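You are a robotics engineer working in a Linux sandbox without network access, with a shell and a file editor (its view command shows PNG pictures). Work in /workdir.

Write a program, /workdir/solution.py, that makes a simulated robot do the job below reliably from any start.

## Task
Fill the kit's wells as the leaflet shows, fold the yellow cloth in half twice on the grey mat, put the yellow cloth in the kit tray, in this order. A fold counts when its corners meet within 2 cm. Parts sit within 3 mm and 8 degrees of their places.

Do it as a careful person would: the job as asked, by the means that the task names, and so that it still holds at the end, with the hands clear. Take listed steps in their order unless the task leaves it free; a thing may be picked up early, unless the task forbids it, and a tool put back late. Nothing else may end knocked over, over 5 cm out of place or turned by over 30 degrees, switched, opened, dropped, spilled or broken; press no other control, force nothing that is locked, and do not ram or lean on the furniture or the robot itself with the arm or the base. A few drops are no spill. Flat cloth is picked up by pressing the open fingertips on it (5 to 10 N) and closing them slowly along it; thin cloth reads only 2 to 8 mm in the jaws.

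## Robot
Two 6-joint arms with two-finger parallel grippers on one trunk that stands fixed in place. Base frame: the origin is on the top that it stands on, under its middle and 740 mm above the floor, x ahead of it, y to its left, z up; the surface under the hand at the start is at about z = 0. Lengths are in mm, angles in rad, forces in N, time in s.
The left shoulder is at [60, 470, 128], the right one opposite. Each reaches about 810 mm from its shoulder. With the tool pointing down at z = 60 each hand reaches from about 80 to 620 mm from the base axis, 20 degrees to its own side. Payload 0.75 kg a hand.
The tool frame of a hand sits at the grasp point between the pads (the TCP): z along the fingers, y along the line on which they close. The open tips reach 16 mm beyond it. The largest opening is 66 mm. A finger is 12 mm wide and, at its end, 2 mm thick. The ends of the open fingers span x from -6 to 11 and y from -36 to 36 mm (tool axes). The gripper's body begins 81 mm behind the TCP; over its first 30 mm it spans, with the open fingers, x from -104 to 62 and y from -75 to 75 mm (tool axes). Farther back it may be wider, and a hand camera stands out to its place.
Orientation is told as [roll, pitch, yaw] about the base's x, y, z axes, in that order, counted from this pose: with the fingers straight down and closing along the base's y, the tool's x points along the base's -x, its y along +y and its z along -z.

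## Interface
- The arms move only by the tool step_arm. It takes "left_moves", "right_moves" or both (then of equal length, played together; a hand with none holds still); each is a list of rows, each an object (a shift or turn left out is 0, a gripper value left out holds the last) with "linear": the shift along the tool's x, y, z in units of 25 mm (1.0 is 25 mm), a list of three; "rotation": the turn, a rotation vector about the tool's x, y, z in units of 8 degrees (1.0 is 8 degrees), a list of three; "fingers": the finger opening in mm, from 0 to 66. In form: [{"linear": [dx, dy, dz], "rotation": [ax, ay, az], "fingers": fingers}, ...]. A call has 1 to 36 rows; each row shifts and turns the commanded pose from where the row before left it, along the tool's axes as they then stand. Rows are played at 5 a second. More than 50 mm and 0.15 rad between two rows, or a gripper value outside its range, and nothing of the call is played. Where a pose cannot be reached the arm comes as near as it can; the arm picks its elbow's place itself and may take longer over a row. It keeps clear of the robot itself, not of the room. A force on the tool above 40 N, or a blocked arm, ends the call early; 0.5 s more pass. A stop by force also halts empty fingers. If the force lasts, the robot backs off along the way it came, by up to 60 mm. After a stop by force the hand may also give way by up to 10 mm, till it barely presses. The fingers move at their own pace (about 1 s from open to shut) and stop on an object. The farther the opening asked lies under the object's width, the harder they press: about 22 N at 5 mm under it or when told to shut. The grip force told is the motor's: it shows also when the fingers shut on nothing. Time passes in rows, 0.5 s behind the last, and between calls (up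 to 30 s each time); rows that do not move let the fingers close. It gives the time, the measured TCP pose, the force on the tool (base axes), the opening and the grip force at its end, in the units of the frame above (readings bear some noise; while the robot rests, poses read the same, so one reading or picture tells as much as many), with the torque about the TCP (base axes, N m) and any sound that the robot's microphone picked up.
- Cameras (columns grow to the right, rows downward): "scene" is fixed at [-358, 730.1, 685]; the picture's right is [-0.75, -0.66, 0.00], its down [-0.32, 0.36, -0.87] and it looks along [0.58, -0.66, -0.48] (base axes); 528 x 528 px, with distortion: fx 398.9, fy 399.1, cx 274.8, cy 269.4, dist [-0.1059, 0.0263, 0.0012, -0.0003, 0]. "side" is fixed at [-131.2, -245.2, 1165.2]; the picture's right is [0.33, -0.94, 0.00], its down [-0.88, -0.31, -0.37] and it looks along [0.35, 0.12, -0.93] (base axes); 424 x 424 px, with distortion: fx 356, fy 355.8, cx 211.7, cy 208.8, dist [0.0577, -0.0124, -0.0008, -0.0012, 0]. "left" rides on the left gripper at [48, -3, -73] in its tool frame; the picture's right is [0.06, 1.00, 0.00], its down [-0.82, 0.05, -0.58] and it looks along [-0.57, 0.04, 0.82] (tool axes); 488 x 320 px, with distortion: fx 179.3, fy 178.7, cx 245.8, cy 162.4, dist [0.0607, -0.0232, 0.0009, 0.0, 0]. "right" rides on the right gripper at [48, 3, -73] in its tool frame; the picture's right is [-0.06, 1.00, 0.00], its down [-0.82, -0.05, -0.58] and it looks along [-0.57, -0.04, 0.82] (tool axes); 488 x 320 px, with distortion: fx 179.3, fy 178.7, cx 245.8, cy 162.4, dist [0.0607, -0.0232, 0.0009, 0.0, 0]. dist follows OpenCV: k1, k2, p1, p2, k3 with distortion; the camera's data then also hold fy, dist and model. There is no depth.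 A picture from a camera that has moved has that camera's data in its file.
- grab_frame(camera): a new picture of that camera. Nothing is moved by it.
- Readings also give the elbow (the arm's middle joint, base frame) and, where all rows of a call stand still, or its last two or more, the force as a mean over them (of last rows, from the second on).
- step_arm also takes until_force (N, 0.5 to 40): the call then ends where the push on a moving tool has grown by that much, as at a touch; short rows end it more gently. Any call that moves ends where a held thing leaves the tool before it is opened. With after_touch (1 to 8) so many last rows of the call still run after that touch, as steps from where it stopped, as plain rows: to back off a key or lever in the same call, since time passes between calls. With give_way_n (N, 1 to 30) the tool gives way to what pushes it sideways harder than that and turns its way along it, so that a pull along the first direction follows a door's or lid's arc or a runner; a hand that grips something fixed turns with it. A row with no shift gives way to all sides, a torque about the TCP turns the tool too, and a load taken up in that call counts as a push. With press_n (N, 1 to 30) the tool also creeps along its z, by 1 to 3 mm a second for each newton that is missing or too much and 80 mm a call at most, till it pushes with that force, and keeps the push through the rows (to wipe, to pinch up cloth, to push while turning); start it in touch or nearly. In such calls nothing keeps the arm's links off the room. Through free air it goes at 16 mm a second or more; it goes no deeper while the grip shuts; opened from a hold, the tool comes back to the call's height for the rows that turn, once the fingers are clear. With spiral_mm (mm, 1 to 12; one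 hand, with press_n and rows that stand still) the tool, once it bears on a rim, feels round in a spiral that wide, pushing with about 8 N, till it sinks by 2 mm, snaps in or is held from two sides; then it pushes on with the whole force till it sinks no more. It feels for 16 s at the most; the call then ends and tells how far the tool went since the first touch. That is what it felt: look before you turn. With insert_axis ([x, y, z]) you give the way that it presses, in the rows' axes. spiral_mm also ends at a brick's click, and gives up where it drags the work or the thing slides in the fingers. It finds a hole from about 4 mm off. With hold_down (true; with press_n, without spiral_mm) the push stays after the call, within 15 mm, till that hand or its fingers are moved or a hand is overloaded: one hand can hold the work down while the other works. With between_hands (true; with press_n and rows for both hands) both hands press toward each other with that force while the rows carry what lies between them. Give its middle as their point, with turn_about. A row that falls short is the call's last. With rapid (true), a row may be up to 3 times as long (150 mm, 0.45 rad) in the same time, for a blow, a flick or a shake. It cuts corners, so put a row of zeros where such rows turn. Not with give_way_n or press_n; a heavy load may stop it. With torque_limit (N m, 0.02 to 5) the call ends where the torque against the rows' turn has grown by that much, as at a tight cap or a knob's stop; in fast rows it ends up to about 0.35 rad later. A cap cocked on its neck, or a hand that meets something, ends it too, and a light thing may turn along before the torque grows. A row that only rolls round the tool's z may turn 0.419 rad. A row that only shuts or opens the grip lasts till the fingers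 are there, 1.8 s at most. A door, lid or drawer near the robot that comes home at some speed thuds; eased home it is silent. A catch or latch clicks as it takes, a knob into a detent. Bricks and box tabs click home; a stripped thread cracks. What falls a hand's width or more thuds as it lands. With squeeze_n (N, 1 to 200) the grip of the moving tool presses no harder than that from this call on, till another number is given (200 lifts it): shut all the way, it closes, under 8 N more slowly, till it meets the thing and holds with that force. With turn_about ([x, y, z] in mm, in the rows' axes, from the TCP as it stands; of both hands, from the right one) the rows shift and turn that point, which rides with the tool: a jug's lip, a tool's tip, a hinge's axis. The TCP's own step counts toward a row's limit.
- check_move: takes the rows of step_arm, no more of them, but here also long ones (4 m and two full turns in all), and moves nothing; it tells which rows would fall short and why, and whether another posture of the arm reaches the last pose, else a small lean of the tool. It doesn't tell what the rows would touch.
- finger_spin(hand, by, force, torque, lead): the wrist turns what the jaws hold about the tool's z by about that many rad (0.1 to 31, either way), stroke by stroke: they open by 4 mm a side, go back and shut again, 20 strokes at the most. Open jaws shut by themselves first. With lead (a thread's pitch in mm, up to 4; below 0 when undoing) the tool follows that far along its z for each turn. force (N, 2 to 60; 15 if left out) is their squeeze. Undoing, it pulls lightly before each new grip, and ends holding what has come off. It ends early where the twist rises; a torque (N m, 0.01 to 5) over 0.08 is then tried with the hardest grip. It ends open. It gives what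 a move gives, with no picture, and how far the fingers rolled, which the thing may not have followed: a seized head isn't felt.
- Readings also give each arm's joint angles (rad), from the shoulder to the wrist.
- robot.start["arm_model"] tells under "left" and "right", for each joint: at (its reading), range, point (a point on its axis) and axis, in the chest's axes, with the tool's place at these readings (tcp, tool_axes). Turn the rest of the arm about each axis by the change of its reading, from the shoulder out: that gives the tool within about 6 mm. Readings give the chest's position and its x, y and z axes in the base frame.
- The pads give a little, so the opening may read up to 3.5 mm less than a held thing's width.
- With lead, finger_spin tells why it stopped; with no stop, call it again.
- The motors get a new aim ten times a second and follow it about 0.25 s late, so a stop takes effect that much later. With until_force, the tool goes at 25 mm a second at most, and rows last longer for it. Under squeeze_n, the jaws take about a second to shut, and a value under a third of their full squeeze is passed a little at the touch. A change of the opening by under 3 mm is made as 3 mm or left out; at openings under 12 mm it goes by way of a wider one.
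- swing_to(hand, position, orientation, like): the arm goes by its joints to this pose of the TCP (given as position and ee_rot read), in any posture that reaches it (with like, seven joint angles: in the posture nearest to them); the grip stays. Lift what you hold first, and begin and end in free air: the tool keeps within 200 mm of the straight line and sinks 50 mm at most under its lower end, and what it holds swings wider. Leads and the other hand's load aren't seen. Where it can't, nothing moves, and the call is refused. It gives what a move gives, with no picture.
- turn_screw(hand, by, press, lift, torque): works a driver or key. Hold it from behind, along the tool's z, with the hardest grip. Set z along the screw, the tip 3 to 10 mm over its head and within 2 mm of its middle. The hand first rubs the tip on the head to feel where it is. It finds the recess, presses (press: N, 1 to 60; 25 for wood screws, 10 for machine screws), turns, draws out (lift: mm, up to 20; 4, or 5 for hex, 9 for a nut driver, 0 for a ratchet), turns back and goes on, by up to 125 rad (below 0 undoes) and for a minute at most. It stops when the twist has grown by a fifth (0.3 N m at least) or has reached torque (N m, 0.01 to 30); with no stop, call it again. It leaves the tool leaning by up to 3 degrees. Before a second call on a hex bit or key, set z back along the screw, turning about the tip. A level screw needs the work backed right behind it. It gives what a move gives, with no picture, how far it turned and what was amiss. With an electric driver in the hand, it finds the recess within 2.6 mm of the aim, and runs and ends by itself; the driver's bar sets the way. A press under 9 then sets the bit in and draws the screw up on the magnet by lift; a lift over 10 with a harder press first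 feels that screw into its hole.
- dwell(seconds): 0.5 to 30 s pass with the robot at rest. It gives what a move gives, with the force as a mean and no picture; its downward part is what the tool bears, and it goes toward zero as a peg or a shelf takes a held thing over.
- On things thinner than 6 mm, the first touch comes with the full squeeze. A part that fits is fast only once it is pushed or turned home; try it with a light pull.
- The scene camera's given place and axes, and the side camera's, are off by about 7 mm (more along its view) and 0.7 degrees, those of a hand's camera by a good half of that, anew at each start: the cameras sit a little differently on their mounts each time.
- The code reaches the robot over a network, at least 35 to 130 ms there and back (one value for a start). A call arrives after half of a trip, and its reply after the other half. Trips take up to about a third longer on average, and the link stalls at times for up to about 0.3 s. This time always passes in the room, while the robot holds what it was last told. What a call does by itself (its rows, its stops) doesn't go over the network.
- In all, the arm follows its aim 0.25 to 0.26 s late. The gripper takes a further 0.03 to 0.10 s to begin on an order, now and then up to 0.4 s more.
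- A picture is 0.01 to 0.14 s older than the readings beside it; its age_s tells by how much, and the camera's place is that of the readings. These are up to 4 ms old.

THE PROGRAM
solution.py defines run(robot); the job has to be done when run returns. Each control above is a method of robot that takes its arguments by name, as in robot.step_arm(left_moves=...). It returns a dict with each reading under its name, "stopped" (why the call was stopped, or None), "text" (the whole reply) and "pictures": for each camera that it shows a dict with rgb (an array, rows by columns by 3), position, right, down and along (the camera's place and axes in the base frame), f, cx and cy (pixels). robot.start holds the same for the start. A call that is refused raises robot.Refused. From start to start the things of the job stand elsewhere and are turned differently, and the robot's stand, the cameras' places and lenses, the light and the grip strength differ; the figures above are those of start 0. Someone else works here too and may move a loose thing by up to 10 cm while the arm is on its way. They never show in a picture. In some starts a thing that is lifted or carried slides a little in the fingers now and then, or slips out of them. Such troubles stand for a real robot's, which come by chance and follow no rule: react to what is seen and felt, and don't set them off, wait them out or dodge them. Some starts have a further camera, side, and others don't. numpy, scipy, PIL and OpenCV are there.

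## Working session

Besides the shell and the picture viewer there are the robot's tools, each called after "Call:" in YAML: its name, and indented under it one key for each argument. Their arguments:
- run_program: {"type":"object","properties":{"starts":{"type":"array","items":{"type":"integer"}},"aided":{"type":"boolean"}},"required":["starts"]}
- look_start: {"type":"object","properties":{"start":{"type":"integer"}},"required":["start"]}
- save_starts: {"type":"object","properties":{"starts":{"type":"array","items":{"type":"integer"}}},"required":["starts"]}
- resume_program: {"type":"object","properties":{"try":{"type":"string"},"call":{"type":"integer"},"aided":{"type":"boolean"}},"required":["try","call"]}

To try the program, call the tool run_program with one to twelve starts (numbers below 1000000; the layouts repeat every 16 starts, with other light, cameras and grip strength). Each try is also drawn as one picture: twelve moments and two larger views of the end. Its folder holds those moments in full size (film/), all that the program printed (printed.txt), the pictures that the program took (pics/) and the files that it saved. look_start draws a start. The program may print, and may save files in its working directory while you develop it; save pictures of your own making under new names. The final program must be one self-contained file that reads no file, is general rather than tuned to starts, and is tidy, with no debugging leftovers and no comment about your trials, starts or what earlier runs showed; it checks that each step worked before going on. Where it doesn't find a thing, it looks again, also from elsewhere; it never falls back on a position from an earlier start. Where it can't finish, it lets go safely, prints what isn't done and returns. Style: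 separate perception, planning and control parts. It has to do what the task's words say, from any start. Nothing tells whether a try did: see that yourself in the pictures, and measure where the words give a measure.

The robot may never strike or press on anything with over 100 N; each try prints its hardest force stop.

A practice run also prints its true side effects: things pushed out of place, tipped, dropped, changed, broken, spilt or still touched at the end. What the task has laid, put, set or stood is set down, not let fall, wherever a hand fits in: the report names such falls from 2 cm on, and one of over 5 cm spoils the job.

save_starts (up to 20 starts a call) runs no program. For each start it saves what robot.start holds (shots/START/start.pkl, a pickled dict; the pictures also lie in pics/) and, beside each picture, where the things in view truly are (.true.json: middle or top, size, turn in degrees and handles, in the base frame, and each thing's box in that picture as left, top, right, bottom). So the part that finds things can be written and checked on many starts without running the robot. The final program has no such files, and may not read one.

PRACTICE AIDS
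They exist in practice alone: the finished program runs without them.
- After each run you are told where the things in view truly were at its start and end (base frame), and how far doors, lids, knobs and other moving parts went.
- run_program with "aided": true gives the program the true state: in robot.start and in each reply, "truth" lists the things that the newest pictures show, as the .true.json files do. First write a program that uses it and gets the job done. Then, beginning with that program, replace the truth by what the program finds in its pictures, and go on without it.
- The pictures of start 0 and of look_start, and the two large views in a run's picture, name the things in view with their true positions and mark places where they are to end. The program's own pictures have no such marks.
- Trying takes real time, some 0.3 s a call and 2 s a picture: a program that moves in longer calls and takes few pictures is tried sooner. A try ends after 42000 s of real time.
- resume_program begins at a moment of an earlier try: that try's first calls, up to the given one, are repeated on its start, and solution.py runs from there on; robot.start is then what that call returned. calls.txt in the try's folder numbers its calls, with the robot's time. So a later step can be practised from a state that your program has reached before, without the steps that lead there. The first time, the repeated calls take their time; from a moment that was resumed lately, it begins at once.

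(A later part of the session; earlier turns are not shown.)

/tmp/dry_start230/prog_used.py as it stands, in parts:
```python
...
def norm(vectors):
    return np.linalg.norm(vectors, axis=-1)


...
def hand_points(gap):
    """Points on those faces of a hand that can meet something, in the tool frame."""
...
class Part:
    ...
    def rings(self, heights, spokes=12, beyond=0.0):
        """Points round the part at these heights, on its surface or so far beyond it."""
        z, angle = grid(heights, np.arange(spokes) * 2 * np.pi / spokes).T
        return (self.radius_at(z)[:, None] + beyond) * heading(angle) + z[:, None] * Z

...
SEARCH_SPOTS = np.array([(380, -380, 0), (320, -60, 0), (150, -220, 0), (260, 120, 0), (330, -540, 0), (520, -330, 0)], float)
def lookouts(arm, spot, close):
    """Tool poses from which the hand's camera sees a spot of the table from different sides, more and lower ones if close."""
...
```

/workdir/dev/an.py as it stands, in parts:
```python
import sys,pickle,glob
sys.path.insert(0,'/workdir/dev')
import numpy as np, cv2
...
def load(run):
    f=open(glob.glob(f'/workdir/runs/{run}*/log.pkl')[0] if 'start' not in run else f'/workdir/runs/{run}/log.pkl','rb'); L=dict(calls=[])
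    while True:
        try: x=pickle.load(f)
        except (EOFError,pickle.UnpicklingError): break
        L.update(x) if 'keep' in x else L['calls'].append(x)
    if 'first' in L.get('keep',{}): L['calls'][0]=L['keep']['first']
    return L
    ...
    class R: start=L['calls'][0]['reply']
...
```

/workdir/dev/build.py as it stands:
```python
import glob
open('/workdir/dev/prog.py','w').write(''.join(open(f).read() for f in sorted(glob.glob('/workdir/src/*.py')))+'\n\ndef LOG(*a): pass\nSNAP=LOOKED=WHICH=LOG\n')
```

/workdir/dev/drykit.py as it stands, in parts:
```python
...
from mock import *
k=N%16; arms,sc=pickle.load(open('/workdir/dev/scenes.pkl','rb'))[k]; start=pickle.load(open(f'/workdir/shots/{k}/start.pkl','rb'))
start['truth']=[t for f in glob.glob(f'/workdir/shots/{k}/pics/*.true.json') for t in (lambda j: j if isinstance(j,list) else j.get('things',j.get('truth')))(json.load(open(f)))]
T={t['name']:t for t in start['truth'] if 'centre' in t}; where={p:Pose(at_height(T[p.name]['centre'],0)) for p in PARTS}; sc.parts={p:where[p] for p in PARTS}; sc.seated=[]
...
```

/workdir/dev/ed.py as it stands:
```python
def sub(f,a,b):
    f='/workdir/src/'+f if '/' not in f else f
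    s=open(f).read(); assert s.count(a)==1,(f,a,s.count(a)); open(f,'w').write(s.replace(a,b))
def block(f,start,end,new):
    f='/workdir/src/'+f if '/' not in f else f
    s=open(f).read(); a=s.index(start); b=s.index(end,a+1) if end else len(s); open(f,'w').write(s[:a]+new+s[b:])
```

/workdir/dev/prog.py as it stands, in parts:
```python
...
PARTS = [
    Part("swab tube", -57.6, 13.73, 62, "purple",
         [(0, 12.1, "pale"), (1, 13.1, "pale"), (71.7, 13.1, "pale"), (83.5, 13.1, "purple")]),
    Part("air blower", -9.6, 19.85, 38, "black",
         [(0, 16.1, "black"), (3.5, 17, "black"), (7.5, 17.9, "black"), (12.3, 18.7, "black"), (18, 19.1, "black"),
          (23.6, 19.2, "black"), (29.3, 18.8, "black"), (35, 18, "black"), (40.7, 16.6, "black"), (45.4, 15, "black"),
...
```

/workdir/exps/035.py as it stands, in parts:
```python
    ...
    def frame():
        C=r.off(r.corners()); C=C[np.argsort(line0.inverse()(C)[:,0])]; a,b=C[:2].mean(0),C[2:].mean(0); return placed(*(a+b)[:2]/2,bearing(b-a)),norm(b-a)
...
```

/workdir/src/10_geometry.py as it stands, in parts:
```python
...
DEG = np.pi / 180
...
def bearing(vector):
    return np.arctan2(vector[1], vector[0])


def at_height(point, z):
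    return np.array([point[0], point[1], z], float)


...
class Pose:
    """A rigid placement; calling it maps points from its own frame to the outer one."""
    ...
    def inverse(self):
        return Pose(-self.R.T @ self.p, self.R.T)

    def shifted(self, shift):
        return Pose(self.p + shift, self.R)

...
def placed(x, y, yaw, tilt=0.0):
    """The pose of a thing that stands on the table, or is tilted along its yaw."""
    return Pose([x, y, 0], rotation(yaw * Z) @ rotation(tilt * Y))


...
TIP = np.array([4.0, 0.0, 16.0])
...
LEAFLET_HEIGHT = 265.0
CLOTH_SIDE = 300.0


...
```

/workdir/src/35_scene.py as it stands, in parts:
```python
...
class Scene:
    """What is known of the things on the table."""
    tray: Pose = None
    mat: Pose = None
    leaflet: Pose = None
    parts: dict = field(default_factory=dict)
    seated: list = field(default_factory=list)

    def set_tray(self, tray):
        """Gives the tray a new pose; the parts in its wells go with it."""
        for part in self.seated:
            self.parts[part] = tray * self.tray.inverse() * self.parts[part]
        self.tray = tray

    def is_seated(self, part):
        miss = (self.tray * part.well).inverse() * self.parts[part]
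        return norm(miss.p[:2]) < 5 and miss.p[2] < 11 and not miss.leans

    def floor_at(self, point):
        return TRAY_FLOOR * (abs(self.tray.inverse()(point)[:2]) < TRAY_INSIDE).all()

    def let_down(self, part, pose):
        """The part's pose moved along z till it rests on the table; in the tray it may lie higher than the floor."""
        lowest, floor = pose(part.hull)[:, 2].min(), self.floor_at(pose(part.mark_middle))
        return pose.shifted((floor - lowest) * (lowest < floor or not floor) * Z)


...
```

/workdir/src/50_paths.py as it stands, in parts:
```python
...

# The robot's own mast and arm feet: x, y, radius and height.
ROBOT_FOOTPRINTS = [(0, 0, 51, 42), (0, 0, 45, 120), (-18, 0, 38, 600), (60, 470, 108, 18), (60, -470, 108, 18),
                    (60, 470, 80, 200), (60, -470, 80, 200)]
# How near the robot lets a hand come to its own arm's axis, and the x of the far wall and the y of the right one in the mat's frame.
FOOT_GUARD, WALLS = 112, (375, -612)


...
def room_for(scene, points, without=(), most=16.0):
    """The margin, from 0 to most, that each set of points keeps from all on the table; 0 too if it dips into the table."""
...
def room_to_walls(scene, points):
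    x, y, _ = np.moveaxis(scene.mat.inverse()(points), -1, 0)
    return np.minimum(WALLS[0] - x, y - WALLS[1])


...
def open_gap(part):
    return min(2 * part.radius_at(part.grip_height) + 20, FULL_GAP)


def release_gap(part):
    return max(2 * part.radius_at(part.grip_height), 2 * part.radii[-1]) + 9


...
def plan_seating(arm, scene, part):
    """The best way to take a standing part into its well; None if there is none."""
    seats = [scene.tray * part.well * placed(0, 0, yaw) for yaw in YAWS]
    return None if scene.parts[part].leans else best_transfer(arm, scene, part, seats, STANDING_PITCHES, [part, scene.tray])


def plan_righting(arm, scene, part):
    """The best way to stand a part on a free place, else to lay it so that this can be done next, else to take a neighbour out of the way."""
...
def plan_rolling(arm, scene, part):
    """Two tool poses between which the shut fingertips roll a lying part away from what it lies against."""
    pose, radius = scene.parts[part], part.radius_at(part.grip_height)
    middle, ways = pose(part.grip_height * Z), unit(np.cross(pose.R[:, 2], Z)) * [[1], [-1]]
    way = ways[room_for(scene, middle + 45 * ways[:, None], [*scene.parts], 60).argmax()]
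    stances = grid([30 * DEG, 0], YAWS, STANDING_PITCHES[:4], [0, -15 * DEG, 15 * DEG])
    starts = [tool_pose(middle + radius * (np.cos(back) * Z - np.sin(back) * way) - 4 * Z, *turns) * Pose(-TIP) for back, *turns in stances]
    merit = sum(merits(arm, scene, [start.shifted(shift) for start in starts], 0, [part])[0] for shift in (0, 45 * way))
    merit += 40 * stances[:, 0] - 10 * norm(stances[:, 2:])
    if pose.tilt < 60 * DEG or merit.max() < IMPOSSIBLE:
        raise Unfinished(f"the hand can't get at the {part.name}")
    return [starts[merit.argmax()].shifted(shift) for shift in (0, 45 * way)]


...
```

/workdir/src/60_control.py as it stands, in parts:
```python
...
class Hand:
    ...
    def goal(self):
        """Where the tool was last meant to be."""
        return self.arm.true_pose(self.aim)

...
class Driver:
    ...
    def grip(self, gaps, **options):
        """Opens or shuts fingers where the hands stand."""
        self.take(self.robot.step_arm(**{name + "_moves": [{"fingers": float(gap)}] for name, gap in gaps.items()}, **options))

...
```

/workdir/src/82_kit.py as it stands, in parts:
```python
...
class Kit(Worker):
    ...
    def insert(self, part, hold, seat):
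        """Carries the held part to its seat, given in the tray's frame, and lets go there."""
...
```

```bash
cd /workdir; cat > /tmp/e.py <<'E'
import sys; sys.path.insert(0,'/workdir/dev')
from ed import *
sub('35_scene.py','''    """What is known of the things on the table."""''','''    """What is known of the things on the table, and the tool poses of grasps that have missed."""''')
sub('35_scene.py','''    seated: list = field(default_factory=list)
''','''    seated: list = field(default_factory=list)
    missed: list = field(default_factory=list)
''')
sub('50_paths.py','middle + 45 * ways[:, None], [*scene.parts], 60)','middle + 45 * ways[:, None], [part], 60)')
t='''# The robot's own mast and arm feet: x, y, radius and height.
ROBOT_FOOTPRINTS = [(0, 0, 51, 42), (0, 0, 45, 120), (-18, 0, 38, 600), (60, 470, 108, 18), (60, -470, 108, 18),
                    (60, 470, 80, 200), (60, -470, 80, 200)]
# How near the robot lets a hand come to its own arm's axis, and the x of the far wall and the y of the right one in the mat's frame.
FOOT_GUARD, WALLS = 112, (375, -612)
'''
sub('50_paths.py',t+'\n\n','')
sub('10_geometry.py','CLOTH_SIDE = 300.0\n','CLOTH_SIDE = 300.0\n'+t)
E
python3 /tmp/e.py; python3 dev/build.py; sed -n '/keeping clear of things/,+6p' src/50_paths.py
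python3 - <<'E'
import sys; sys.path.insert(0,'/workdir/dev')
import pickle, prog
S=pickle.load(open('/workdir/dev/scenes.pkl','rb'))
for k in S: S[k][1].missed=[]
pickle.dump(S,open('/workdir/dev/scenes.pkl','wb'))
E
cat > /tmp/mc.py <<'E'
import sys; sys.path.insert(0,'/workdir/dev')
from an import *
import json,time,collections
S=pickle.load(open('/workdir/dev/scenes.pkl','rb')); rng=np.random.default_rng(int(sys.argv[1])); C=collections.Counter()
def layout(k):
    T={t['name']:t for f in glob.glob(f'/workdir/shots/{k}/pics/*.true.json') for t in (lambda j: j if isinstance(j,list) else j.get('things',j.get('truth')))(json.load(open(f))) if 'centre' in t}
    return {p:Pose(at_height(T[p.name]['centre'],0)) for p in PARTS}
ks=list(S); fixed=[(4,1,290,-147,106,97),(10,3,296,-307,-115,91),(11,2,197,-369,-4,92),(8,4,359,-189,-87,90),(11,1,304,-419,-130,98),(6,1,366,-492,-144,98)]*(sys.argv[1]=='0')
for n in range(int(sys.argv[2])):
    k=rng.choice(list(ks)); i=rng.choice([1,1,1,0,2,3,4,4])
    if n<len(fixed): k,i=fixed[n][:2]
    arms,sc=S[k]; where=layout(k); part=PARTS[i]; arm=arms['right']
    sc.parts={p:(sc.tray*p.well if j<i else where[p]) for j,p in enumerate(PARTS)}; sc.seated=PARTS[:i]
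    for _ in range(200):
        s=rng.random(); spot=where[part].p*s+(1-s)*(sc.tray*part.well).p+rng.normal(0,30,3)*[1,1,0]
        pose=sc.let_down(part,placed(*spot[:2],rng.uniform(-np.pi,np.pi),(97 if i==1 else 92 if i==2 else 90)*DEG))
        if room_for(sc,pose(part.rings(np.arange(0,part.height,4)))[None]+Z*.5,[part])[0]>0: break
    if n<len(fixed): x,y,h,tilt=fixed[n][2:]; pose=sc.let_down(part,placed(x,y,h*DEG,tilt*DEG))
    sc.parts[part]=pose; t=time.time(); out=[]
    for stage in range(8):
        s=plan_seating(arm,sc,part)
        tr=s or plan_righting(arm,sc,part)
        if not tr:
            try: a,b=plan_rolling(arm,sc,part)
            except Unfinished: out.append('none'); break
            out.append(('roll',(a(TIP)-sc.parts[part](part.grip_height*Z)).round().tolist(),(a.R[:,2]*100).round().tolist())); sc.parts[part]=sc.parts[part].shifted((b.p-a.p)*0.5); continue
        pitch=round(np.arctan2(-tr.grip.R[0,2],-tr.grip.R[2,2])/DEG)
        out.append(('well' if s else 'clear' if tr.part is not part else 'lay' if tr.goal.leans else 'stand',pitch,round(tr.gap-open_gap(part))))
        if s: break
        sc.parts[tr.part]=tr.goal; out.append(tr.goal.p.round())
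    C[' '.join(o if isinstance(o,str) else o[0] for o in out if not isinstance(o,np.ndarray))]+=1
    print(k,part.name,pose.p.round(),round(bearing(pose.R[:,2])/DEG),'tray',sc.tray.inverse()(pose(part.grip_height*Z)).round(),str(out).replace('array',''),round(time.time()-t,1),flush=True)
print(C)
E
(python3 /tmp/mc.py 0 26 > /tmp/m0.txt 2>&1 &  python3 /tmp/mc.py 1 26 > /tmp/m1.txt 2>&1; wait); cut -c1-260 /tmp/m0.txt /tmp/m1.txt
```

```text
# Planning: keeping clear of things
# ======================================================================================

def round_things(scene, points, margin, without):
    """Upright cylinders, as x, y, radius and height, that make up the robot and the parts within a margin of the points."""
    discs = list(ROBOT_FOOTPRINTS)
    for part, pose in scene.parts.items():
4 air blower [ 290. -147.   22.] 106 tray [151. 110.  18.] [('roll', [-8.0, -2.0, 11.0], [0.0, 0.0, -100.0]), ('stand', -57, -11), ([ 475., -450.,    0.]), ('well', 0, 0)] 17.5
10 spray bottle [ 296. -307.   18.] -115 tray [ 150. -133.   17.] [('roll', [-8.0, 4.0, 10.0], [0.0, 0.0, -100.0]), ('stand', 35, 0), ([ 405., -390.,    0.]), ('well', 0, 0)] 18.5
11 dust brush [ 197. -369.   14.] -4 tray [ 114. -149.   13.] [('roll', [0.0, 5.0, 5.0], [0.0, 26.0, -97.0]), ('stand', 35, 0), ([ 335., -450.,    0.]), ('well', -12, 0)] 18.4
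8 putty jar [ 359. -189.   22.] -87 tray [287.  -6.  22.] [('roll', [11.0, 1.0, 15.0], [33.0, 4.0, -94.0]), ('stand', -50, 0), ([ 370., -390.,    0.]), ('well', 0, 0)] 17.4
11 air blower [ 304. -419.   23.] -130 tray [ 156. -225.   17.] [('stand', 42, 0), ([ 440., -450.,    0.]), ('well', 0, 0)] 4.0
6 air blower [ 366. -492.   23.] -144 tray [ 208. -295.   17.] [('stand', -57, 0), ([ 335., -300.,    0.]), ('well', 0, 0)] 3.3
11 spray bottle [ 410. -278.   17.] 168 tray [234. -44.  17.] [('stand', 49, -11), ([ 475., -390.,    0.]), ('well', 0, 0)] 3.7
14 air blower [ 334. -384.   22.] 170 tray [ 178. -154.   18.] [('lay', 95, 0), ([ 475., -420.,   22.]), ('stand', 42, 0), ([ 475., -390.,    0.]), ('well', 0, 0)] 12.3
5 putty jar [ 283. -255.   22.] 55 tray [178.  -3.  22.] [('stand', -50, 0), ([ 335., -210.,    0.]), ('well', 0, 0)] 2.9
7 air blower [ 325. -138.   22.] 137 tray [168. 106.  18.] [('stand', -57, -11), ([ 370., -420.,    0.]), ('well', 0, 0)] 3.0
4 putty jar [ 311. -264.   22.] 130 tray [159. -16.  22.] [('roll', [-8.0, -7.0, 15.0], [0.0, 0.0, -100.0]), ('lay', 95, 0), ([ 405., -450.,   22.]), ('stand', 35, 0), ([ 335., -450.,    0.]), ('well', 0, 0)] 17.2
15 air blower [ 363. -271.   22.] -112 tray [224. -88.  18.] [('lay', 110, 0), ([ 405., -450.,   22.]), ('stand', 42, 0), ([ 440., -450.,    0.]), ('well', 0, 0)] 13.1
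5 spray bottle [ 329. -134.   17.] -121 tray [176.  43.  17.] [('lay', 95, 0), ([ 405., -420.,   17.]), ('stand', 35, 0), ([ 335., -450.,    0.]), ('well', 0, 0)] 10.5
3 spray bottle [ 293. -165.   17.] 104 tray [156. 110.  17.] [('roll', [-8.0, -2.0, 10.0], [0.0, 0.0, -100.0]), ('stand', 35, -11), ([ 335., -120.,    0.]), ('well', 0, 0)] 12.0
3 air blower [ 294. -252.   22.] -50 tray [194. -56.  18.] [('lay', 95, 0), ([ 300., -390.,   22.]), ('stand', 42, 0), ([ 335., -120.,    0.]), ('well', 0, 0)] 12.3
10 swab tube [ 265. -266.   13.] 1 tray [202. -43.  13.] [('clear', 0, 7), ([ 475., -420.,    0.]), ('lay', 95, 0), ([ 370., -450.,   13.]), ('stand', 35, 0), ([ 335., -330.,    0.]), ('well', 0, 0)] 29.0
7 putty jar [ 286. -131.   22.] -74 tray [167.  52.  22.] [('stand', 35, -11), ([ 440., -390.,    0.]), ('well', 0, 0)] 2.9
4 putty jar [ 322. -229.   22.] 113 tray [180.  25.  22.] [('stand', 42, 0), ([ 475., -450.,    0.]), ('well', 0, 0)] 3.4
7 putty jar [ 280. -166.   22.] -22 tray [185.  39.  22.] [('stand', 49, 0), ([ 440., -390.,    0.]), ('well', 0, 0)] 3.1
9 dust brush [ 310. -363.   14.] 71 tray [ 204. -106.   13.] [('stand', -57, 0), ([ 440., -420.,    0.]), ('well', -12, 0)] 3.4
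3 air blower [ 279. -199.   22.] 31 tray [187.  44.  18.] [('lay', 95, 0), ([ 300., -390.,   22.]), ('stand', 42, 0), ([ 335., -120.,    0.]), ('well', 0, 0)] 14.9
14 swab tube [ 400. -107.   13.] -96 tray [271.  55.  13.] [('roll', [7.0, -1.0, 7.0], [21.0, 0.0, -98.0]), ('lay', 80, 0), ([ 335., -420.,   13.]), ('stand', 35, 0), ([ 335., -120.,    0.]), ('well', 0, 0)] 21.4
8 spray bottle [ 221. -283.   17.] 7 tray [200. -57.  17.] [('lay', 95, 0), ([ 300., -360.,   17.]), ('stand', 35, 0), ([ 370., -420.,    0.]), ('well', 0, 0)] 10.9
13 swab tube [326. -12.  13.] 65 tray [221. 264.  13.] [('lay', 110, 0), ([ 405., -450.,   13.]), ('stand', 35, 0), ([ 300., -450.,    0.]), ('well', 0, 0)] 9.6
8 putty jar [ 254. -201.   22.] -116 tray [164. -14.  22.] [('lay', 95, -11), ([ 300., -270.,   22.]), ('stand', 35, 0), ([ 370., -390.,    0.]), ('well', 0, 0)] 12.0
8 spray bottle [ 250. -283.   17.] 78 tray [187. -12.  17.] [('lay', 95, 0), ([ 370., -360.,   17.]), ('stand', 35, 0), ([ 370., -420.,    0.]), ('well', 0, 0)] 13.4
Counter({'stand well': 9, 'lay stand well': 9, 'roll stand well': 5, 'roll lay stand well': 2, 'clear lay stand well': 1})
7 dust brush [ 356. -301.   14.] -28 tray [ 262. -102.   13.] [('lay', 95, 0), ([ 335., -420.,   14.]), ('stand', 35, 0), ([ 335., -390.,    0.]), ('well', -12, 0)] 16.9
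4 putty jar [ 279. -218.   22.] 14 tray [187.  11.  22.] [('lay', 80, 0), ([ 335., -450.,   22.]), ('stand', 35, 0), ([ 335., -450.,    0.]), ('well', 0, 0)] 15.5
13 air blower [ 276. -431.   22.] -80 tray [ 150. -248.   18.] [('stand', -57, 0), ([ 370., -450.,    0.]), ('well', 0, 0)] 4.9
10 air blower [ 300. -374.   22.] -127 tray [ 154. -183.   18.] [('stand', 42, 0), ([ 300., -450.,    0.]), ('well', 0, 0)] 4.9
8 putty jar [ 277. -210.   22.] -111 tray [190. -24.  22.] [('stand', -57, 0), ([ 370., -390.,    0.]), ('well', 0, 0)] 4.5
7 air blower [370. -73.  22.] -81 tray [246. 108.  18.] [('lay', 95, 0), ([ 335., -450.,   22.]), ('stand', 42, 0), ([ 405., -450.,    0.]), ('well', 0, 0)] 17.1
14 air blower [ 286. -362.   22.] -103 tray [ 159. -176.   18.] [('stand', 42, 0), ([ 335., -120.,    0.]), ('well', 0, 0)] 5.0
10 spray bottle [ 308. -283.   17.] 97 tray [177. -10.  17.] [('stand', 42, -11), ([ 370., -420.,    0.]), ('well', 0, 0)] 4.7
14 air blower [ 369. -336.   22.] -45 tray [ 277. -139.   18.] [('stand', 42, 0), ([ 335., -120.,    0.]), ('well', 0, 0)] 4.2
11 air blower [ 160. -312.   26.] 81 tray [ 41. -53.  22.] [('roll', [9.0, -1.0, 11.0], [0.0, 0.0, -100.0]), ('stand', 42, 0), ([ 335., -450.,    0.]), ('well', 0, 0)] 15.7
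7 spray bottle [ 350. -232.   17.] -57 tray [248. -57.  17.] [('stand', -57, -11), ([ 440., -390.,    0.]), ('well', 0, 0)] 3.1
15 dust brush [ 294. -103.   14.] 35 tray [202. 139.  13.] [('lay', 95, 0), ([ 405., -390.,   14.]), ('stand', -57, 0), ([ 440., -450.,    0.]), ('well', -12, 0)] 11.3
5 putty jar [ 334. -170.   22.] 110 tray [196.  87.  22.] [('stand', 35, 0), ([ 335., -120.,    0.]), ('well', 0, 0)] 2.9
10 spray bottle [ 277. -255.   17.] -40 tray [192. -68.  17.] [('stand', 35, 0), ([ 335., -120.,    0.]), ('well', 0, 0)] 3.1
10 putty jar [ 373. -138.   22.] -76 tray [256.  48.  22.] [('stand', -57, 0), ([ 440., -390.,    0.]), ('well', 0, 0)] 2.8
5 putty jar [ 304. -283.   22.] 91 tray [178. -25.  22.] [('stand', 35, 0), ([ 335., -270.,    0.]), ('well', 0, 0)] 2.9
11 air blower [ 221. -360.   22.] -121 tray [  78. -170.   18.] [('lay', 95, 0), ([ 335., -450.,   22.]), ('stand', 42, 0), ([ 440., -450.,    0.]), ('well', 0, 0)] 10.3
11 air blower [ 230. -460.   22.] 50 tray [ 130. -208.   18.] [('stand', -57, 0), ([ 440., -420.,    0.]), ('well', 0, 0)] 3.4
1 air blower [ 336. -318.   22.] -21 tray [ 248. -110.   18.] [('lay', 95, 0), ([ 370., -270.,   22.]), ('stand', 42, 0), ([ 335., -360.,    0.]), ('well', 0, 0)] 11.1
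3 swab tube [277. -61.  13.] -53 tray [190. 114.  13.] [('stand', 42, 0), ([ 370., -120.,    0.]), ('well', 0, 0)] 3.7
15 dust brush [ 325. -277.   14.] 120 tray [179. -23.  13.] [('lay', 95, 0), ([ 475., -450.,   14.]), ('stand', 35, 0), ([ 440., -450.,    0.]), ('well', -12, 0)] 12.6
14 air blower [ 374. -343.   22.] -8 tray [ 293. -124.   18.] [('stand', -57, 0), ([ 475., -360.,    0.]), ('well', 0, 0)] 3.3
11 swab tube [ 273. -120.   13.] 50 tray [186. 151.  13.] [('lay', 95, 0), ([ 335., -450.,   13.]), ('stand', 35, 0), ([ 405., -420.,    0.]), ('well', 0, 0)] 12.0
8 swab tube [ 261. -103.   13.] -30 tray [242.  86.  13.] [('lay', -110, -11), ([ 475., -390.,   13.]), ('stand', 35, 0), ([ 300., -450.,    0.]), ('well', 0, 0)] 15.1
7 spray bottle [ 382. -236.   17.] -143 tray [211. -50.  17.] [('stand', 49, -11), ([ 475., -390.,    0.]), ('well', 0, 0)] 3.3
0 swab tube [ 299. -206.   13.] -100 tray [163. -48.  13.] [('roll', [-6.0, 1.0, 7.0], [0.0, 0.0, -100.0]), ('stand', -57, 0), ([ 405., -360.,    0.]), ('well', 0, 0)] 13.6
Counter({'stand well': 15, 'lay stand well': 9, 'roll stand well': 2})
```

```bash
cd /workdir; cat > /tmp/cmp.py <<'E'
import sys,importlib.util; sys.path.insert(0,'/workdir/dev')
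from an import *
import json
spec=importlib.util.spec_from_file_location('old','/workdir/runs/059_start228/prog_used.py'); O=importlib.util.module_from_spec(spec); sys.modules['old']=O; spec.loader.exec_module(O)
S=pickle.load(open('/workdir/dev/scenes.pkl','rb'))
def layout(k):
    T={t['name']:t for f in glob.glob(f'/workdir/shots/{k}/pics/*.true.json') for t in (lambda j: j if isinstance(j,list) else j.get('things',j.get('truth')))(json.load(open(f))) if 'centre' in t}
    return {p:Pose(at_height(T[p.name]['centre'],0)) for p in PARTS}
for k in S:
    arms,sc=S[k]; where=layout(k); out=[]
    for i,part in enumerate(PARTS):
        sc.parts={p:(sc.tray*p.well if j<i else where[p]) for j,p in enumerate(PARTS)}; sc.seated=PARTS[:i]
        a,b=plan_seating(arms['right'],sc,part),O.plan_seating(arms['right'],sc,part)
        out.append('=' if a and np.allclose(a.origin.R,b.origin.R) and np.allclose(a.goal.R,b.goal.R) and np.allclose(a.grip.R,b.grip.R) else 'X')
    print(k,*out, [len(lookouts(arms['right'],sc,s,False)) for s in SEARCH_SPOTS])
E
python3 /tmp/cmp.py; timeout 500 python3 dev/replay.py 045_start217 | cut -c1-150
```

```text
0 = = = = X [2, 2, 2, 2, 2, 2]
1 = = X = = [2, 2, 2, 2, 2, 2]
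2 = = = X = [2, 2, 2, 2, 2, 2]
3 = = = = = [2, 2, 2, 2, 2, 2]
4 = = = = = [2, 2, 2, 2, 2, 2]
5 = = = = = [2, 2, 2, 2, 2, 2]
6 = = = = = [2, 2, 2, 2, 2, 2]
7 = = = = = [2, 2, 2, 2, 2, 2]
8 = = X = = [2, 2, 2, 2, 2, 2]
9 = = = = = [2, 2, 2, 2, 2, 2]
10 = = = = = [2, 2, 2, 2, 2, 2]
11 = = X = = [2, 2, 2, 2, 2, 2]
13 = = = = = [2, 2, 2, 2, 2, 2]
14 = = = = = [2, 2, 2, 2, 2, 2]
15 = = = = = [2, 2, 2, 2, 2, 2]
0 [124 170s] l 4 [212 108] 23 [110 163 167 177] 19.4 59.7 []
1 [140 190s] l 4 [293 198] 70 [149 275 295 317] 30.3 15.9 []
2 [156 212s] l 4 [217 101] 82 [228 262 301 304] 12.6 18.7 []
3 [184 271s] l 4 [260 146] 77 [204 270 294 296] 12.8 7.6 []
4 [200 292s] l 4 [213 139] 85 [226 293 295 308] 17.2 12.6 []
5 [216 313s] l 4 [257 134] 84 [228 290 299 303] 14.2 16.5 []
6 [232 334s] l 4 [204 122] 88 [240 293 293 312] 15.1 15.6 []
7 [258 388s] l 4 [208 202] 85 [261 264 292 296] 2.5 13.8 []
8 [274 409s] l 4 [254 200] 95 [290 294 294 294] 2.1 14.2 []
9 [290 430s] l 4 [194 187] 95 [287 294 295 297] 2.6 13.5 []
10 [306 450s] l 4 [255 184] 94 [288 293 295 296] 2.6 13.5 []
11 [322 471s] l 4 [273 155] 96 [293 294 295 296] 0.9 10.9 []
12 [338 489s] l 4 [259 170] 96 [292 292 296 296] 1.0 11.8 []
13 [354 510s] l 4 [234 132] 95 [291 293 294 297] 1.8 11.3 []
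14 [383 560s] l 4 [208 108] 49 [145 148 300 303] 1.3 6.1 [1]
15 [416 628s] l 4 [192  94] 25 [147 149 152 162] 3.5 11.3 []
16 [448 682s] l 4 [249 338] 41 [153 162 217 316] 35.2 15.4 []
17 [464 701s] l 4 [238 156] 46 [140 150 282 309] 9.7 21.9 []
18 [502 788s] l 4 [201 208] 86 [263 267 292 294] 0.8 14.5 []
19 [518 809s] l 4 [247 207] 95 [290 293 295 295] 0.5 14.8 []
20 [534 830s] l 4 [187 205] 95 [289 293 294 296] 1.0 14.6 []
21 [550 850s] l 4 [248 203] 95 [291 292 295 295] 0.4 14.1 []
22 [566 871s] l 4 [221 142] 95 [291 292 295 296] 0.8 14.2 []
23 [582 897s] l 4 [254 176] 95 [292 294 295 296] 0.9 13.7 []
24 [598 918s] l 4 [237 142] 95 [291 293 295 295] 1.2 13.5 []
25 [614 936s] l 4 [257 177] 95 [290 293 296 296] 1.8 13.0 []
26 [643 991s] l 4 [200 209] 87 [264 265 293 298] 0.7 15.0 []
27 [659 1012s] l 4 [247 208] 95 [290 294 295 296] 1.0 14.3 []
28 [675 1034s] l 4 [215 136] 95 [292 293 293 296] 0.9 14.1 []
29 [691 1060s] l 4 [258 176] 95 [291 292 296 296] 1.2 13.7 []
30 [707 1080s] l 4 [238 143] 95 [292 294 294 294] 0.6 14.0 []
31 [723 1098s] l 4 [252 163] 96 [292 293 295 297] 1.1 13.1 []
32 [751 1148s] l 4 [202 206] 86 [263 265 293 297] 1.1 14.3 []
33 [767 1168s] l 4 [247 203] 95 [289 294 295 296] 1.2 14.2 []
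34 [796 1222s] l 4 [202 117] 48 [146 148 288 303] 3.6 5.3 [1]
35 [830 1282s] l 4 [194  97] 25 [149 150 151 154] 2.2 9.3 []
36 [863 1342s] l 4 [249 329] 40 [155 155 215 309] 34.1 20.2 []
37 [879 1362s] l 4 [242 163] 47 [141 149 294 303] 3.1 11.7 [1]
38 [905 1426s] l 4 [207 213] 84 [261 263 288 294] 1.2 16.6 []
39 [921 1446s] l 4 [253 214] 94 [290 291 294 295] 0.6 16.5 []
40 [937 1467s] l 4 [195 212] 94 [286 295 295 297] 1.5 15.3 []
41 [953 1488s] l 4 [255 228] 94 [289 291 294 296] 0.4 15.8 []
42 [969 1510s] l 4 [211 147] 95 [292 292 294 296] 0.7 16.0 []
43 [985 1536s] l 4 [252 183] 95 [291 291 294 296] 1.9 15.2 []
44 [1001 1557s] l 4 [215 125] 95 [293 293 294 295] 1.2 14.7 []
45 [1017 1576s] l 4 [261 174] 95 [290 291 295 297] 2.2 14.1 []
46 [1047 1629s] l 4 [210 198] 86 [262 265 294 297] 1.5 14.3 []
47 [1063 1649s] l 4 [256 194] 95 [290 294 294 295] 1.4 14.8 []
48 [1079 1670s] l 4 [197 199] 95 [290 293 294 297] 0.9 14.0 []
49 [1095 1691s] l 4 [254 133] 95 [293 293 295 296] 0.7 13.8 []
50 [1111 1709s] l 4 [233 173] 96 [290 293 296 298] 1.0 14.1 []
51 [1127 1730s] l 4 [257 150] 96 [293 293 294 296] 0.4 14.0 []
52 [1143 1748s] l 4 [250 166] 96 [291 292 296 298] 1.1 13.4 []
53 [1170 1800s] l 4 [202 118] 49 [148 148 295 301] 1.6 3.8 [1]
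54 [1203 1864s] l 4 [197  96] 25 [147 150 151 158] 2.6 10.7 []
55 [1239 1935s] l 4 [255 326] 37 [125 155 238 246] 6.0 21.1 []
56 [1255 1954s] l 4 [240 178] 48 [145 148 294 298] 2.0 6.7 [1]
57 [1281 2012s] l 4 [200 206] 87 [262 268 292 296] 1.2 16.6 []
58 [1297 2033s] l 4 [247 204] 95 [290 293 294 296] 1.1 14.4 []
59 [1313 2054s] l 4 [207 129] 95 [293 293 294 295] 1.1 14.1 []
60 [1329 2073s] l 4 [253 175] 95 [291 292 295 297] 2.0 13.7 []
```

View /tmp/s.png

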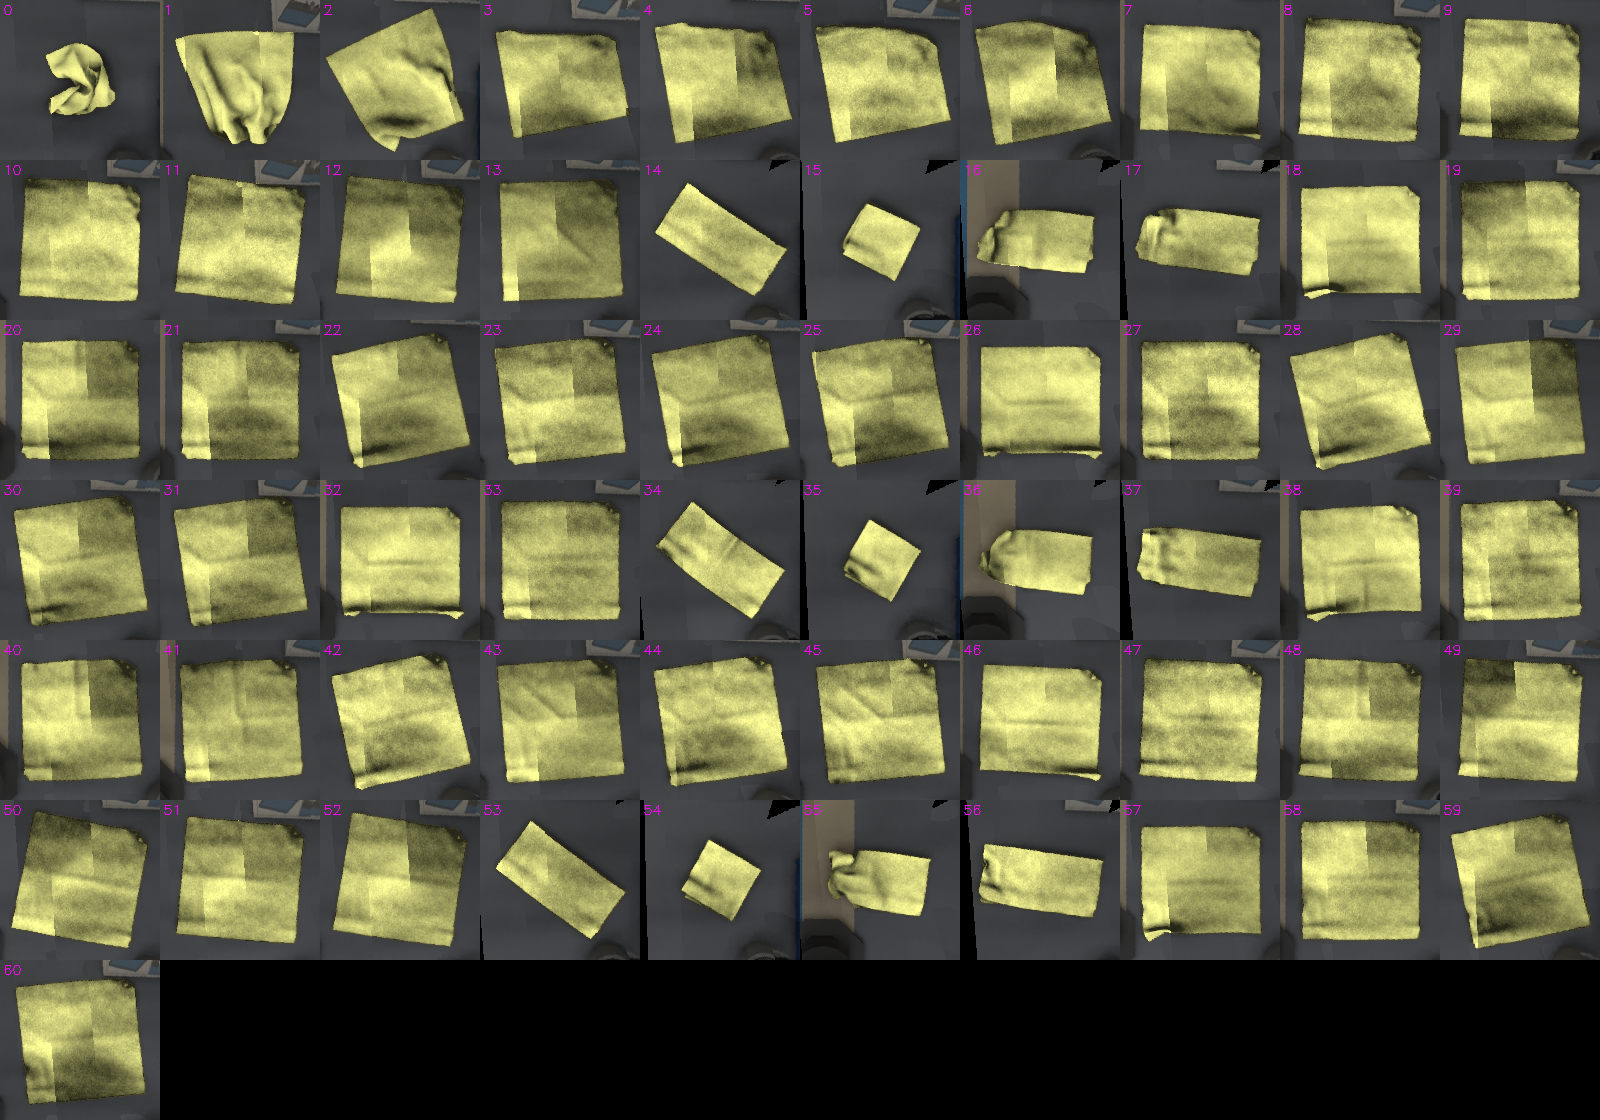

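```bash
cd /workdir; cat dev/replay.py | head -50; grep -E "RESULT|LOOK|MOVE|PULL" runs/041_start169/log.txt | cut -c1-210 | head -50
```

```text
"""rebuilds what an unaided try saw from its pics: unaided(run) -> arms, scene, views (with .call, .time, .pic), looks"""
import sys,json,os; sys.path.insert(0,'/workdir/dev')
from orth import *
def unaided(run):
    d=f'/workdir/runs/{run}'; n=int(run.split('start')[1]); start=pickle.load(open(f'/workdir/shots/{n}/start.pkl','rb'))
    calls=[l.split() for l in open(d+'/calls.txt')]; grabs=[(int(c[0]),float(c[1])) for c in calls if c[3]=='grab_frame']
    files=sorted((f for f in glob.glob(d+'/pics/*.png') if not f.split('/')[-1].startswith('000')),key=lambda f:int(f.split('/')[-1].split('_')[0]))
    assert len(files)==len(grabs),(len(files),len(grabs))
    class Lazy(View):
        def __init__(s,f):
            j=json.load(open(f[:-3]+'json')); j['rgb']=cv2.imread(f)[...,::-1]; View.__init__(s,j); s.rgb8=j['rgb']; del s.rgb
        def __getattr__(s,k):
            if k=='rgb': return s.rgb8.astype(np.float32)
            raise AttributeError(k)
    class R: pass
    R.start=start; dr=Driver(R()); views=[]
    for f,(c,t) in zip(files,grabs):
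        v=Lazy(f); v.pic=f.split('/')[-1].split('_')[0]; v.hand=f[:-4].split('_')[-1]; v.gap=65.9; v.call=v.index=c; v.time=t
        if v.hand in dr.arms: views.append(v)
    if os.path.exists(d+'/cal.pkl'): arms,sc=pickle.load(open(d+'/cal.pkl','rb'))
    else:
        arms=dr.arms
        for v in views[:16]: a=arms[v.hand]; v.joints=a.read_joints(v.read_pose*a.mount.inverse())
        sc=calibrate(arms,views[:16]); pickle.dump((arms,sc),open(d+'/cal.pkl','wb'))
    for v in views:
        a=arms[v.hand]; v.joints=a.read_joints(v.read_pose*a.mount.inverse()); v.pose=a.true_pose(v.joints)*a.true_mount(); v.tool=a.true_pose(v.joints); v.hide_fingers(a.true_mount()); v._colours={}
    looks=[]; cur=[]
    for v in views[16:]:
        high=v.pose.p[2]>283 and abs(abs(wrap(bearing(v.tool.R[:,1])-np.pi/2))-np.pi/2)<.5
        if cur and (not high or v.hand!=cur[-1].hand or v.time-cur[-1].time>8):
            if len(cur)>=3: looks.append(cur)
            cur=[]
        if high: cur.append(v)
    if len(cur)>=3: looks.append(cur)
    return arms,sc,views,looks
def thumb(views,mid,half,cell):
    im=top(views,mid,half,cell).astype(float); y=(im[...,0]+im[...,1])/2-im[...,2]>50
    lo,hi=np.percentile(im[y][:,1],[1,99.5]) if y.any() else (0,255); g=np.clip((im[...,1]-lo)/(hi-lo),0,1)*215+40
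    return np.where(y[...,None],g[...,None]*[1,1,.6],im*.5).astype(np.uint8).copy()
if __name__=='__main__':
    arms,sc,views,looks=unaided(sys.argv[1]); ims=[];labels=[]; out=[]
    for k,L in enumerate(looks):
        spot=np.mean([v.pose.p for v in L],0); o=Outline(L,sc,at_height(spot,0),400,2); s,sk,st=o.shape()
        print(k,f'[{L[0].call} {L[0].time:.0f}s]',L[0].hand[0],len(L),np.round(o.centre[:2]).astype(int),round(o.area/900),np.round(s).astype(int),round(sk/DEG,1),round(st,1),[f for f in range(3) if o.has_form(f)])
        ims.append(thumb(L,at_height(o.centre,1),200,2.5)); labels.append(f'{k}'); out.append(o)
        for v in L: v._colours={}
    pickle.dump((ims,labels),open('/tmp/thumbs.pkl','wb')); sheet(ims,10,labels=labels)
[136 175s] LOOK none 4 [[127, 182, 4], [180, 106, 1], [150, 92, 33], [275, 198, 1]] [46, 93, 97, 132, 149, 167] 0.25 59.0 | seen 22 [112, 159, 160, 177] 17.8 58.7 not
[136 175s] PULL [273.4 195.    0. ] [121.3 171.5   0. ] c3@3 m0.89 18
[136 175s] MOVE pull -4 {'left': (array([266.8, 178.8,   0.1]), array([   0.,    0., -100.]), array([   0.,    0., -100.]))}
[152 198s] LOOK pull 4 [[151, 241, 41], [182, 107, 5], [416, 64, 1], [398, 362, 2]] [142, 239, 278, 298, 321, 334] 0.74 43.0 | seen 70 [150, 272, 295, 317] 30.6 15.6 not
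[152 198s] PULL [137.4 142.7   0. ] [ -26.5 -193.2    0. ] c1@57 m0.16 13
[152 198s] MOVE pull -21 {'left': (array([149.5, 147.5,   1.3]), array([ -0.,  24., -97.]), array([ -0.,  24., -97.]))}
[168 220s] LOOK pull 4 [[37, 126, 1], [176, -35, 1], [399, 19, 1], [279, 290, 2]] [213, 230, 293, 296, 341, 378] 0.85 29.0 | seen 81 [222, 257, 303, 304] 14.0 23.6 not
[168 220s] MOVE spread away -73 {'right': (array([122.7, -25.5,   0.1]), array([   0.,    0., -100.]), array([ 31.,   0., -95.])), 'left': (array([374.1,  41.3,   0.1]), array([   0.,    0., -100.]), array([  0
[197 277s] LOOK spread away 4 [[158, -11, 3], [341, 60, 1], [388, 314, 1], [119, 286, 2]] [196, 258, 270, 300, 317, 398] 0.82 25.0 | seen 78 [214, 269, 292, 296] 11.6 10.1 not
[197 277s] MOVE slide near -1 {'left': (array([162.9, 140.9,   0.1]), array([   0.,    0., -100.]), array([   0.,    0., -100.]))}
[213 300s] LOOK slide near 4 [[102, -19, 3], [333, 59, 3], [350, 314, 3], [57, 278, 2]] [244, 256, 295, 300, 352, 415] 0.91 26.0 | seen 87 [239, 293, 294, 302] 13.1 8.5 not
[213 300s] MOVE slide away -1 {'left': (array([320.9, 169.9,   0.1]), array([   0.,    0., -100.]), array([   0.,    0., -100.]))}
[229 322s] LOOK slide away 4 [[166, -8, 4], [379, 70, 1], [412, 324, 2], [120, 285, 2]] [227, 257, 295, 297, 337, 413] 0.91 20.0 | seen 86 [236, 292, 296, 302] 12.6 11.2 not
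[229 322s] MOVE slide near -1 {'left': (array([167.1, 141.8,   0.1]), array([   0.,    0., -100.]), array([   0.,    0., -100.]))}
[245 345s] LOOK slide near 4 [[105, -19, 4], [376, 63, 7], [352, 317, 4], [60, 277, 2]] [255, 283, 295, 299, 382, 416] 0.98 21.0 | seen 93 [280, 294, 296, 296] 3.2 19.1 not
[245 345s] PULL [356.5  36.7   0. ] [ 42.7 -61.6   0. ] c1@33 m0.01 13
[245 345s] MOVE pull -11 {'left': (array([349.3,  47.4,   1.3]), array([ 24.,   0., -97.]), array([ 24.,   0., -97.]))}
[261 367s] LOOK pull 4 [[133, -52, 4], [405, 2, 20], [402, 265, 3], [108, 244, 2]] [264, 278, 295, 297, 384, 416] 0.99 20.0 | seen 94 [282, 294, 295, 298] 2.5 13.1 not
[261 367s] PULL [109.7 241.3   0. ] [ -8.8 104.6   0. ] c3@4 m0.84 18
[261 367s] MOVE pull -4 {'left': (array([123.3, 230.2,   1.3]), array([ -0.,  24., -97.]), array([ -0.,  24., -97.]))}
[277 388s] LOOK pull 4 [[53, 55, 3], [332, 23, 22], [395, 293, 4], [104, 347, 2]] [278, 281, 296, 297, 397, 416] 1.0 22.0 | seen 96 [293, 294, 294, 295] 0.9 12.9 not
[277 388s] PULL [337.2   4.    0. ] [44.3 -8.   0. ] c1@19 m0.34 27
[277 388s] MOVE pull -2 {'left': (array([320.5,  24.8,   0.7]), array([ 12.,   0., -99.]), array([ 12.,   0., -99.]))}
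[293 409s] LOOK pull 4 [[87, 17, 3], [369, 18, 23], [399, 292, 3], [107, 314, 2]] [276, 283, 293, 299, 397, 416] 1.0 23.0 | seen 95 [291, 294, 295, 296] 1.4 12.1 not
[293 409s] MOVE first fold -39 {'right': (array([236. ,  28. ,   0.1]), array([   0.,    0., -100.]), array([   0.,    0., -100.])), 'left': (array([252.1, 282.2,   0.1]), array([   0.,    0., -100.]), array([ 
[321 464s] RESULT first fold pairs [6, 44, 267, 269, 297, 299] C [[-132, -150, 5], [-102, -118, 1], [-131, 149, 2], [-136, 147, 6]] 12.0 | seen 49 [147, 147, 296, 298] 1.2 3.3 ok
[321 464s] MOVE second fold -100 {'right': (array([248.5,  81.5,   1.3]), array([-19.,  15., -97.]), array([   0.,    0., -100.])), 'left': (array([156.6, 151.2,   1.9]), array([ 29., -22., -93.]), array([ 37.,
[356 537s] RESULT second fold pairs [7, 25, 25, 27, 32, 32] C [[-90, -92, 1], [-87, -69, 9], [-110, -88, 16], [-108, -89, 22]] 22.0 | seen 25 [147, 151, 151, 151] 2.1 3.8 ok
[356 537s] MOVE smooth -6 {'right': (array([162.6,  33.4,   5.7]), array([ 10.,  -6., -99.]), array([ 11.,  -6., -99.]))}
[392 577s] RESULT smooth pairs [7, 25, 26, 27, 30, 30] C [[-119, -73, 1], [-110, -50, 10], [-134, -65, 19], [-130, -66, 25]] 25.0 | seen 25 [148, 150, 150, 152] 1.3 6.7 ok
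[392 577s] MOVE peel -5 {'left': (array([188.5,  62.4,   7.6]), array([   0.,    0., -100.]), array([   0.,    0., -100.]))}
[427 636s] LOOK peel 4 [[154, 183, 11], [175, 188, 1], [183, 282, 1], [209, 449, 1]] [24, 94, 104, 169, 263, 272] 0.38 40.0 | seen 36 [112, 164, 220, 301] 46.6 18.9 not
[427 636s] MOVE spread near -80 {'right': (array([186.4, 191.3,   7.9]), array([  7.,  46., -88.]), array([  0.,  12., -99.])), 'left': (array([210.2, 400.4,   7.4]), array([  5.,  35., -93.]), array([-62.,  27
[463 722s] LOOK spread near 4 [[61, 72, 1], [321, 95, 10], [328, 373, 1], [121, 278, 1]] [215, 228, 260, 271, 278, 402] 0.92 17.0 | seen 87 [232, 286, 294, 298] 13.8 36.6 not
[463 722s] MOVE slide away -1 {'left': (array([309. , 222.3,   0.1]), array([   0.,    0., -100.]), array([   0.,    0., -100.]))}
[479 744s] LOOK slide away 4 [[105, 70, 1], [379, 95, 11], [388, 373, 1], [149, 283, 1]] [217, 255, 274, 278, 297, 414] 0.95 18.0 | seen 91 [236, 295, 303, 308] 12.3 25.8 not
[479 744s] MOVE slide near -1 {'left': (array([125.1, 191.1,   0.1]), array([   0.,    0., -100.]), array([   0.,    0., -100.]))}
[495 767s] LOOK slide near 4 [[45, 65, 1], [319, 92, 10], [329, 366, 1], [106, 281, 1]] [225, 239, 274, 275, 285, 414] 0.95 16.0 | seen 91 [231, 293, 305, 306] 13.7 33.6 not
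[495 767s] MOVE slide away -1 {'left': (array([307.7, 225.5,   0.1]), array([   0.,    0., -100.]), array([   0.,    0., -100.]))}
[511 789s] LOOK slide away 4 [[104, 66, 1], [378, 90, 11], [391, 367, 1], [140, 285, 1]] [222, 264, 274, 277, 308, 415] 0.97 17.0 | seen 92 [245, 294, 302, 307] 10.8 22.0 not
[511 789s] PULL [106.6  68.9   0. ] [   9.1 -119.7    0. ] c0@3 m0.90 18
[511 789s] MOVE pull -7 {'left': (array([118.7,  81.6,   0.1]), array([   0.,    0., -100.]), array([   0.,    0., -100.]))}
[527 812s] LOOK pull 4 [[118, -54, 1], [376, 48, 11], [314, 316, 1], [99, 178, 1]] [232, 256, 275, 278, 307, 418] 0.97 14.0 | seen 92 [258, 293, 297, 303] 8.8 18.3 not
[527 812s] PULL [312.7 313.7   0. ] [66.1 35.5  0. ] c2@3 m0.95 19
[527 812s] MOVE pull -1 {'left': (array([303.4, 297.1,   0.1]), array([   0.,    0., -100.]), array([   0.,    0., -100.]))}
[543 840s] LOOK pull 4 [[133, 6, 1], [398, 69, 10], [378, 346, 1], [143, 231, 1]] [225, 262, 273, 278, 303, 418] 0.96 16.0 | seen 92 [253, 290, 301, 305] 10.9 20.6 not
[543 840s] PULL [ 97.1 235.2   0. ] [-19.7 118.4   0. ] c3@46 m0.28 13
[543 840s] MOVE pull -15 {'left': (array([109.4, 230.9,   1.3]), array([ -0.,  24., -97.]), array([ -0.,  36., -93.]))}
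[559 860s] LOOK pull 4 [[37, 120, 1], [312, 81, 10], [388, 346, 1], [124, 326, 1]] [225, 265, 276, 279, 310, 418] 0.97 15.0 | seen 93 [260, 294, 300, 301] 8.2 15.9 not
```

```bash
cd /workdir; cat >> /tmp/cmp.py <<'E'
for k,i in ((0,4),(1,2),(2,3),(8,2),(11,2)):
    arms,sc=S[k]; where=layout(k); part=PARTS[i]; arm=arms['right']
    sc.parts={p:(sc.tray*p.well if j<i else where[p]) for j,p in enumerate(PARTS)}; sc.seated=PARTS[:i]
    for t in (O.plan_seating(arm,sc,part),plan_seating(arm,sc,part)):
        a,b=t.origin*t.grip,t.goal*t.grip; pa,pb=a(hand_points(t.gap)),b(hand_points(release_gap(part)))
        print(k,part.name,'yaws',round(bearing(t.origin.R[:,0])/DEG),round(bearing(t.goal.R[:,0])/DEG),'pitch',round(np.arctan2(-t.grip.R[0,2],-t.grip.R[2,2])/DEG),'room',room_for(sc,pa,[part]).round(1),room_for(sc,pb,[part,sc.tray]).round(1),'foot',norm((pa-arm.shoulder)[:,:2]).min().round(),norm((pb-arm.shoulder)[:,:2]).min().round(),'walls',room_to_walls(sc,pa).min().round())
E
sed -i 's/^for k in S:/for k in []:/' /tmp/cmp.py; python3 /tmp/cmp.py
```

```text
0 putty jar yaws 30 75 pitch 0 room 16.0 16.0 foot 107.0 271.0 walls 155.0
0 putty jar yaws 15 75 pitch 0 room 16.0 16.0 foot 112.0 271.0 walls 153.0
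1 dust brush yaws 45 60 pitch -25 room 16.0 16.0 foot 353.0 88.0 walls 182.0
1 dust brush yaws 45 90 pitch -25 room 16.0 16.0 foot 353.0 126.0 walls 182.0
2 spray bottle yaws 15 59 pitch 0 room 16.0 16.0 foot 399.0 320.0 walls 14.0
2 spray bottle yaws 45 89 pitch 0 room 16.0 16.0 foot 393.0 315.0 walls 30.0
8 dust brush yaws 135 105 pitch -12 room 16.0 15.5 foot 376.0 103.0 walls 284.0
8 dust brush yaws 105 90 pitch 0 room 16.0 11.5 foot 396.0 122.0 walls 290.0
11 dust brush yaws 60 60 pitch -25 room 16.0 16.0 foot 360.0 87.0 walls 197.0
11 dust brush yaws 150 90 pitch 0 room 16.0 11.5 foot 416.0 152.0 walls 190.0
```

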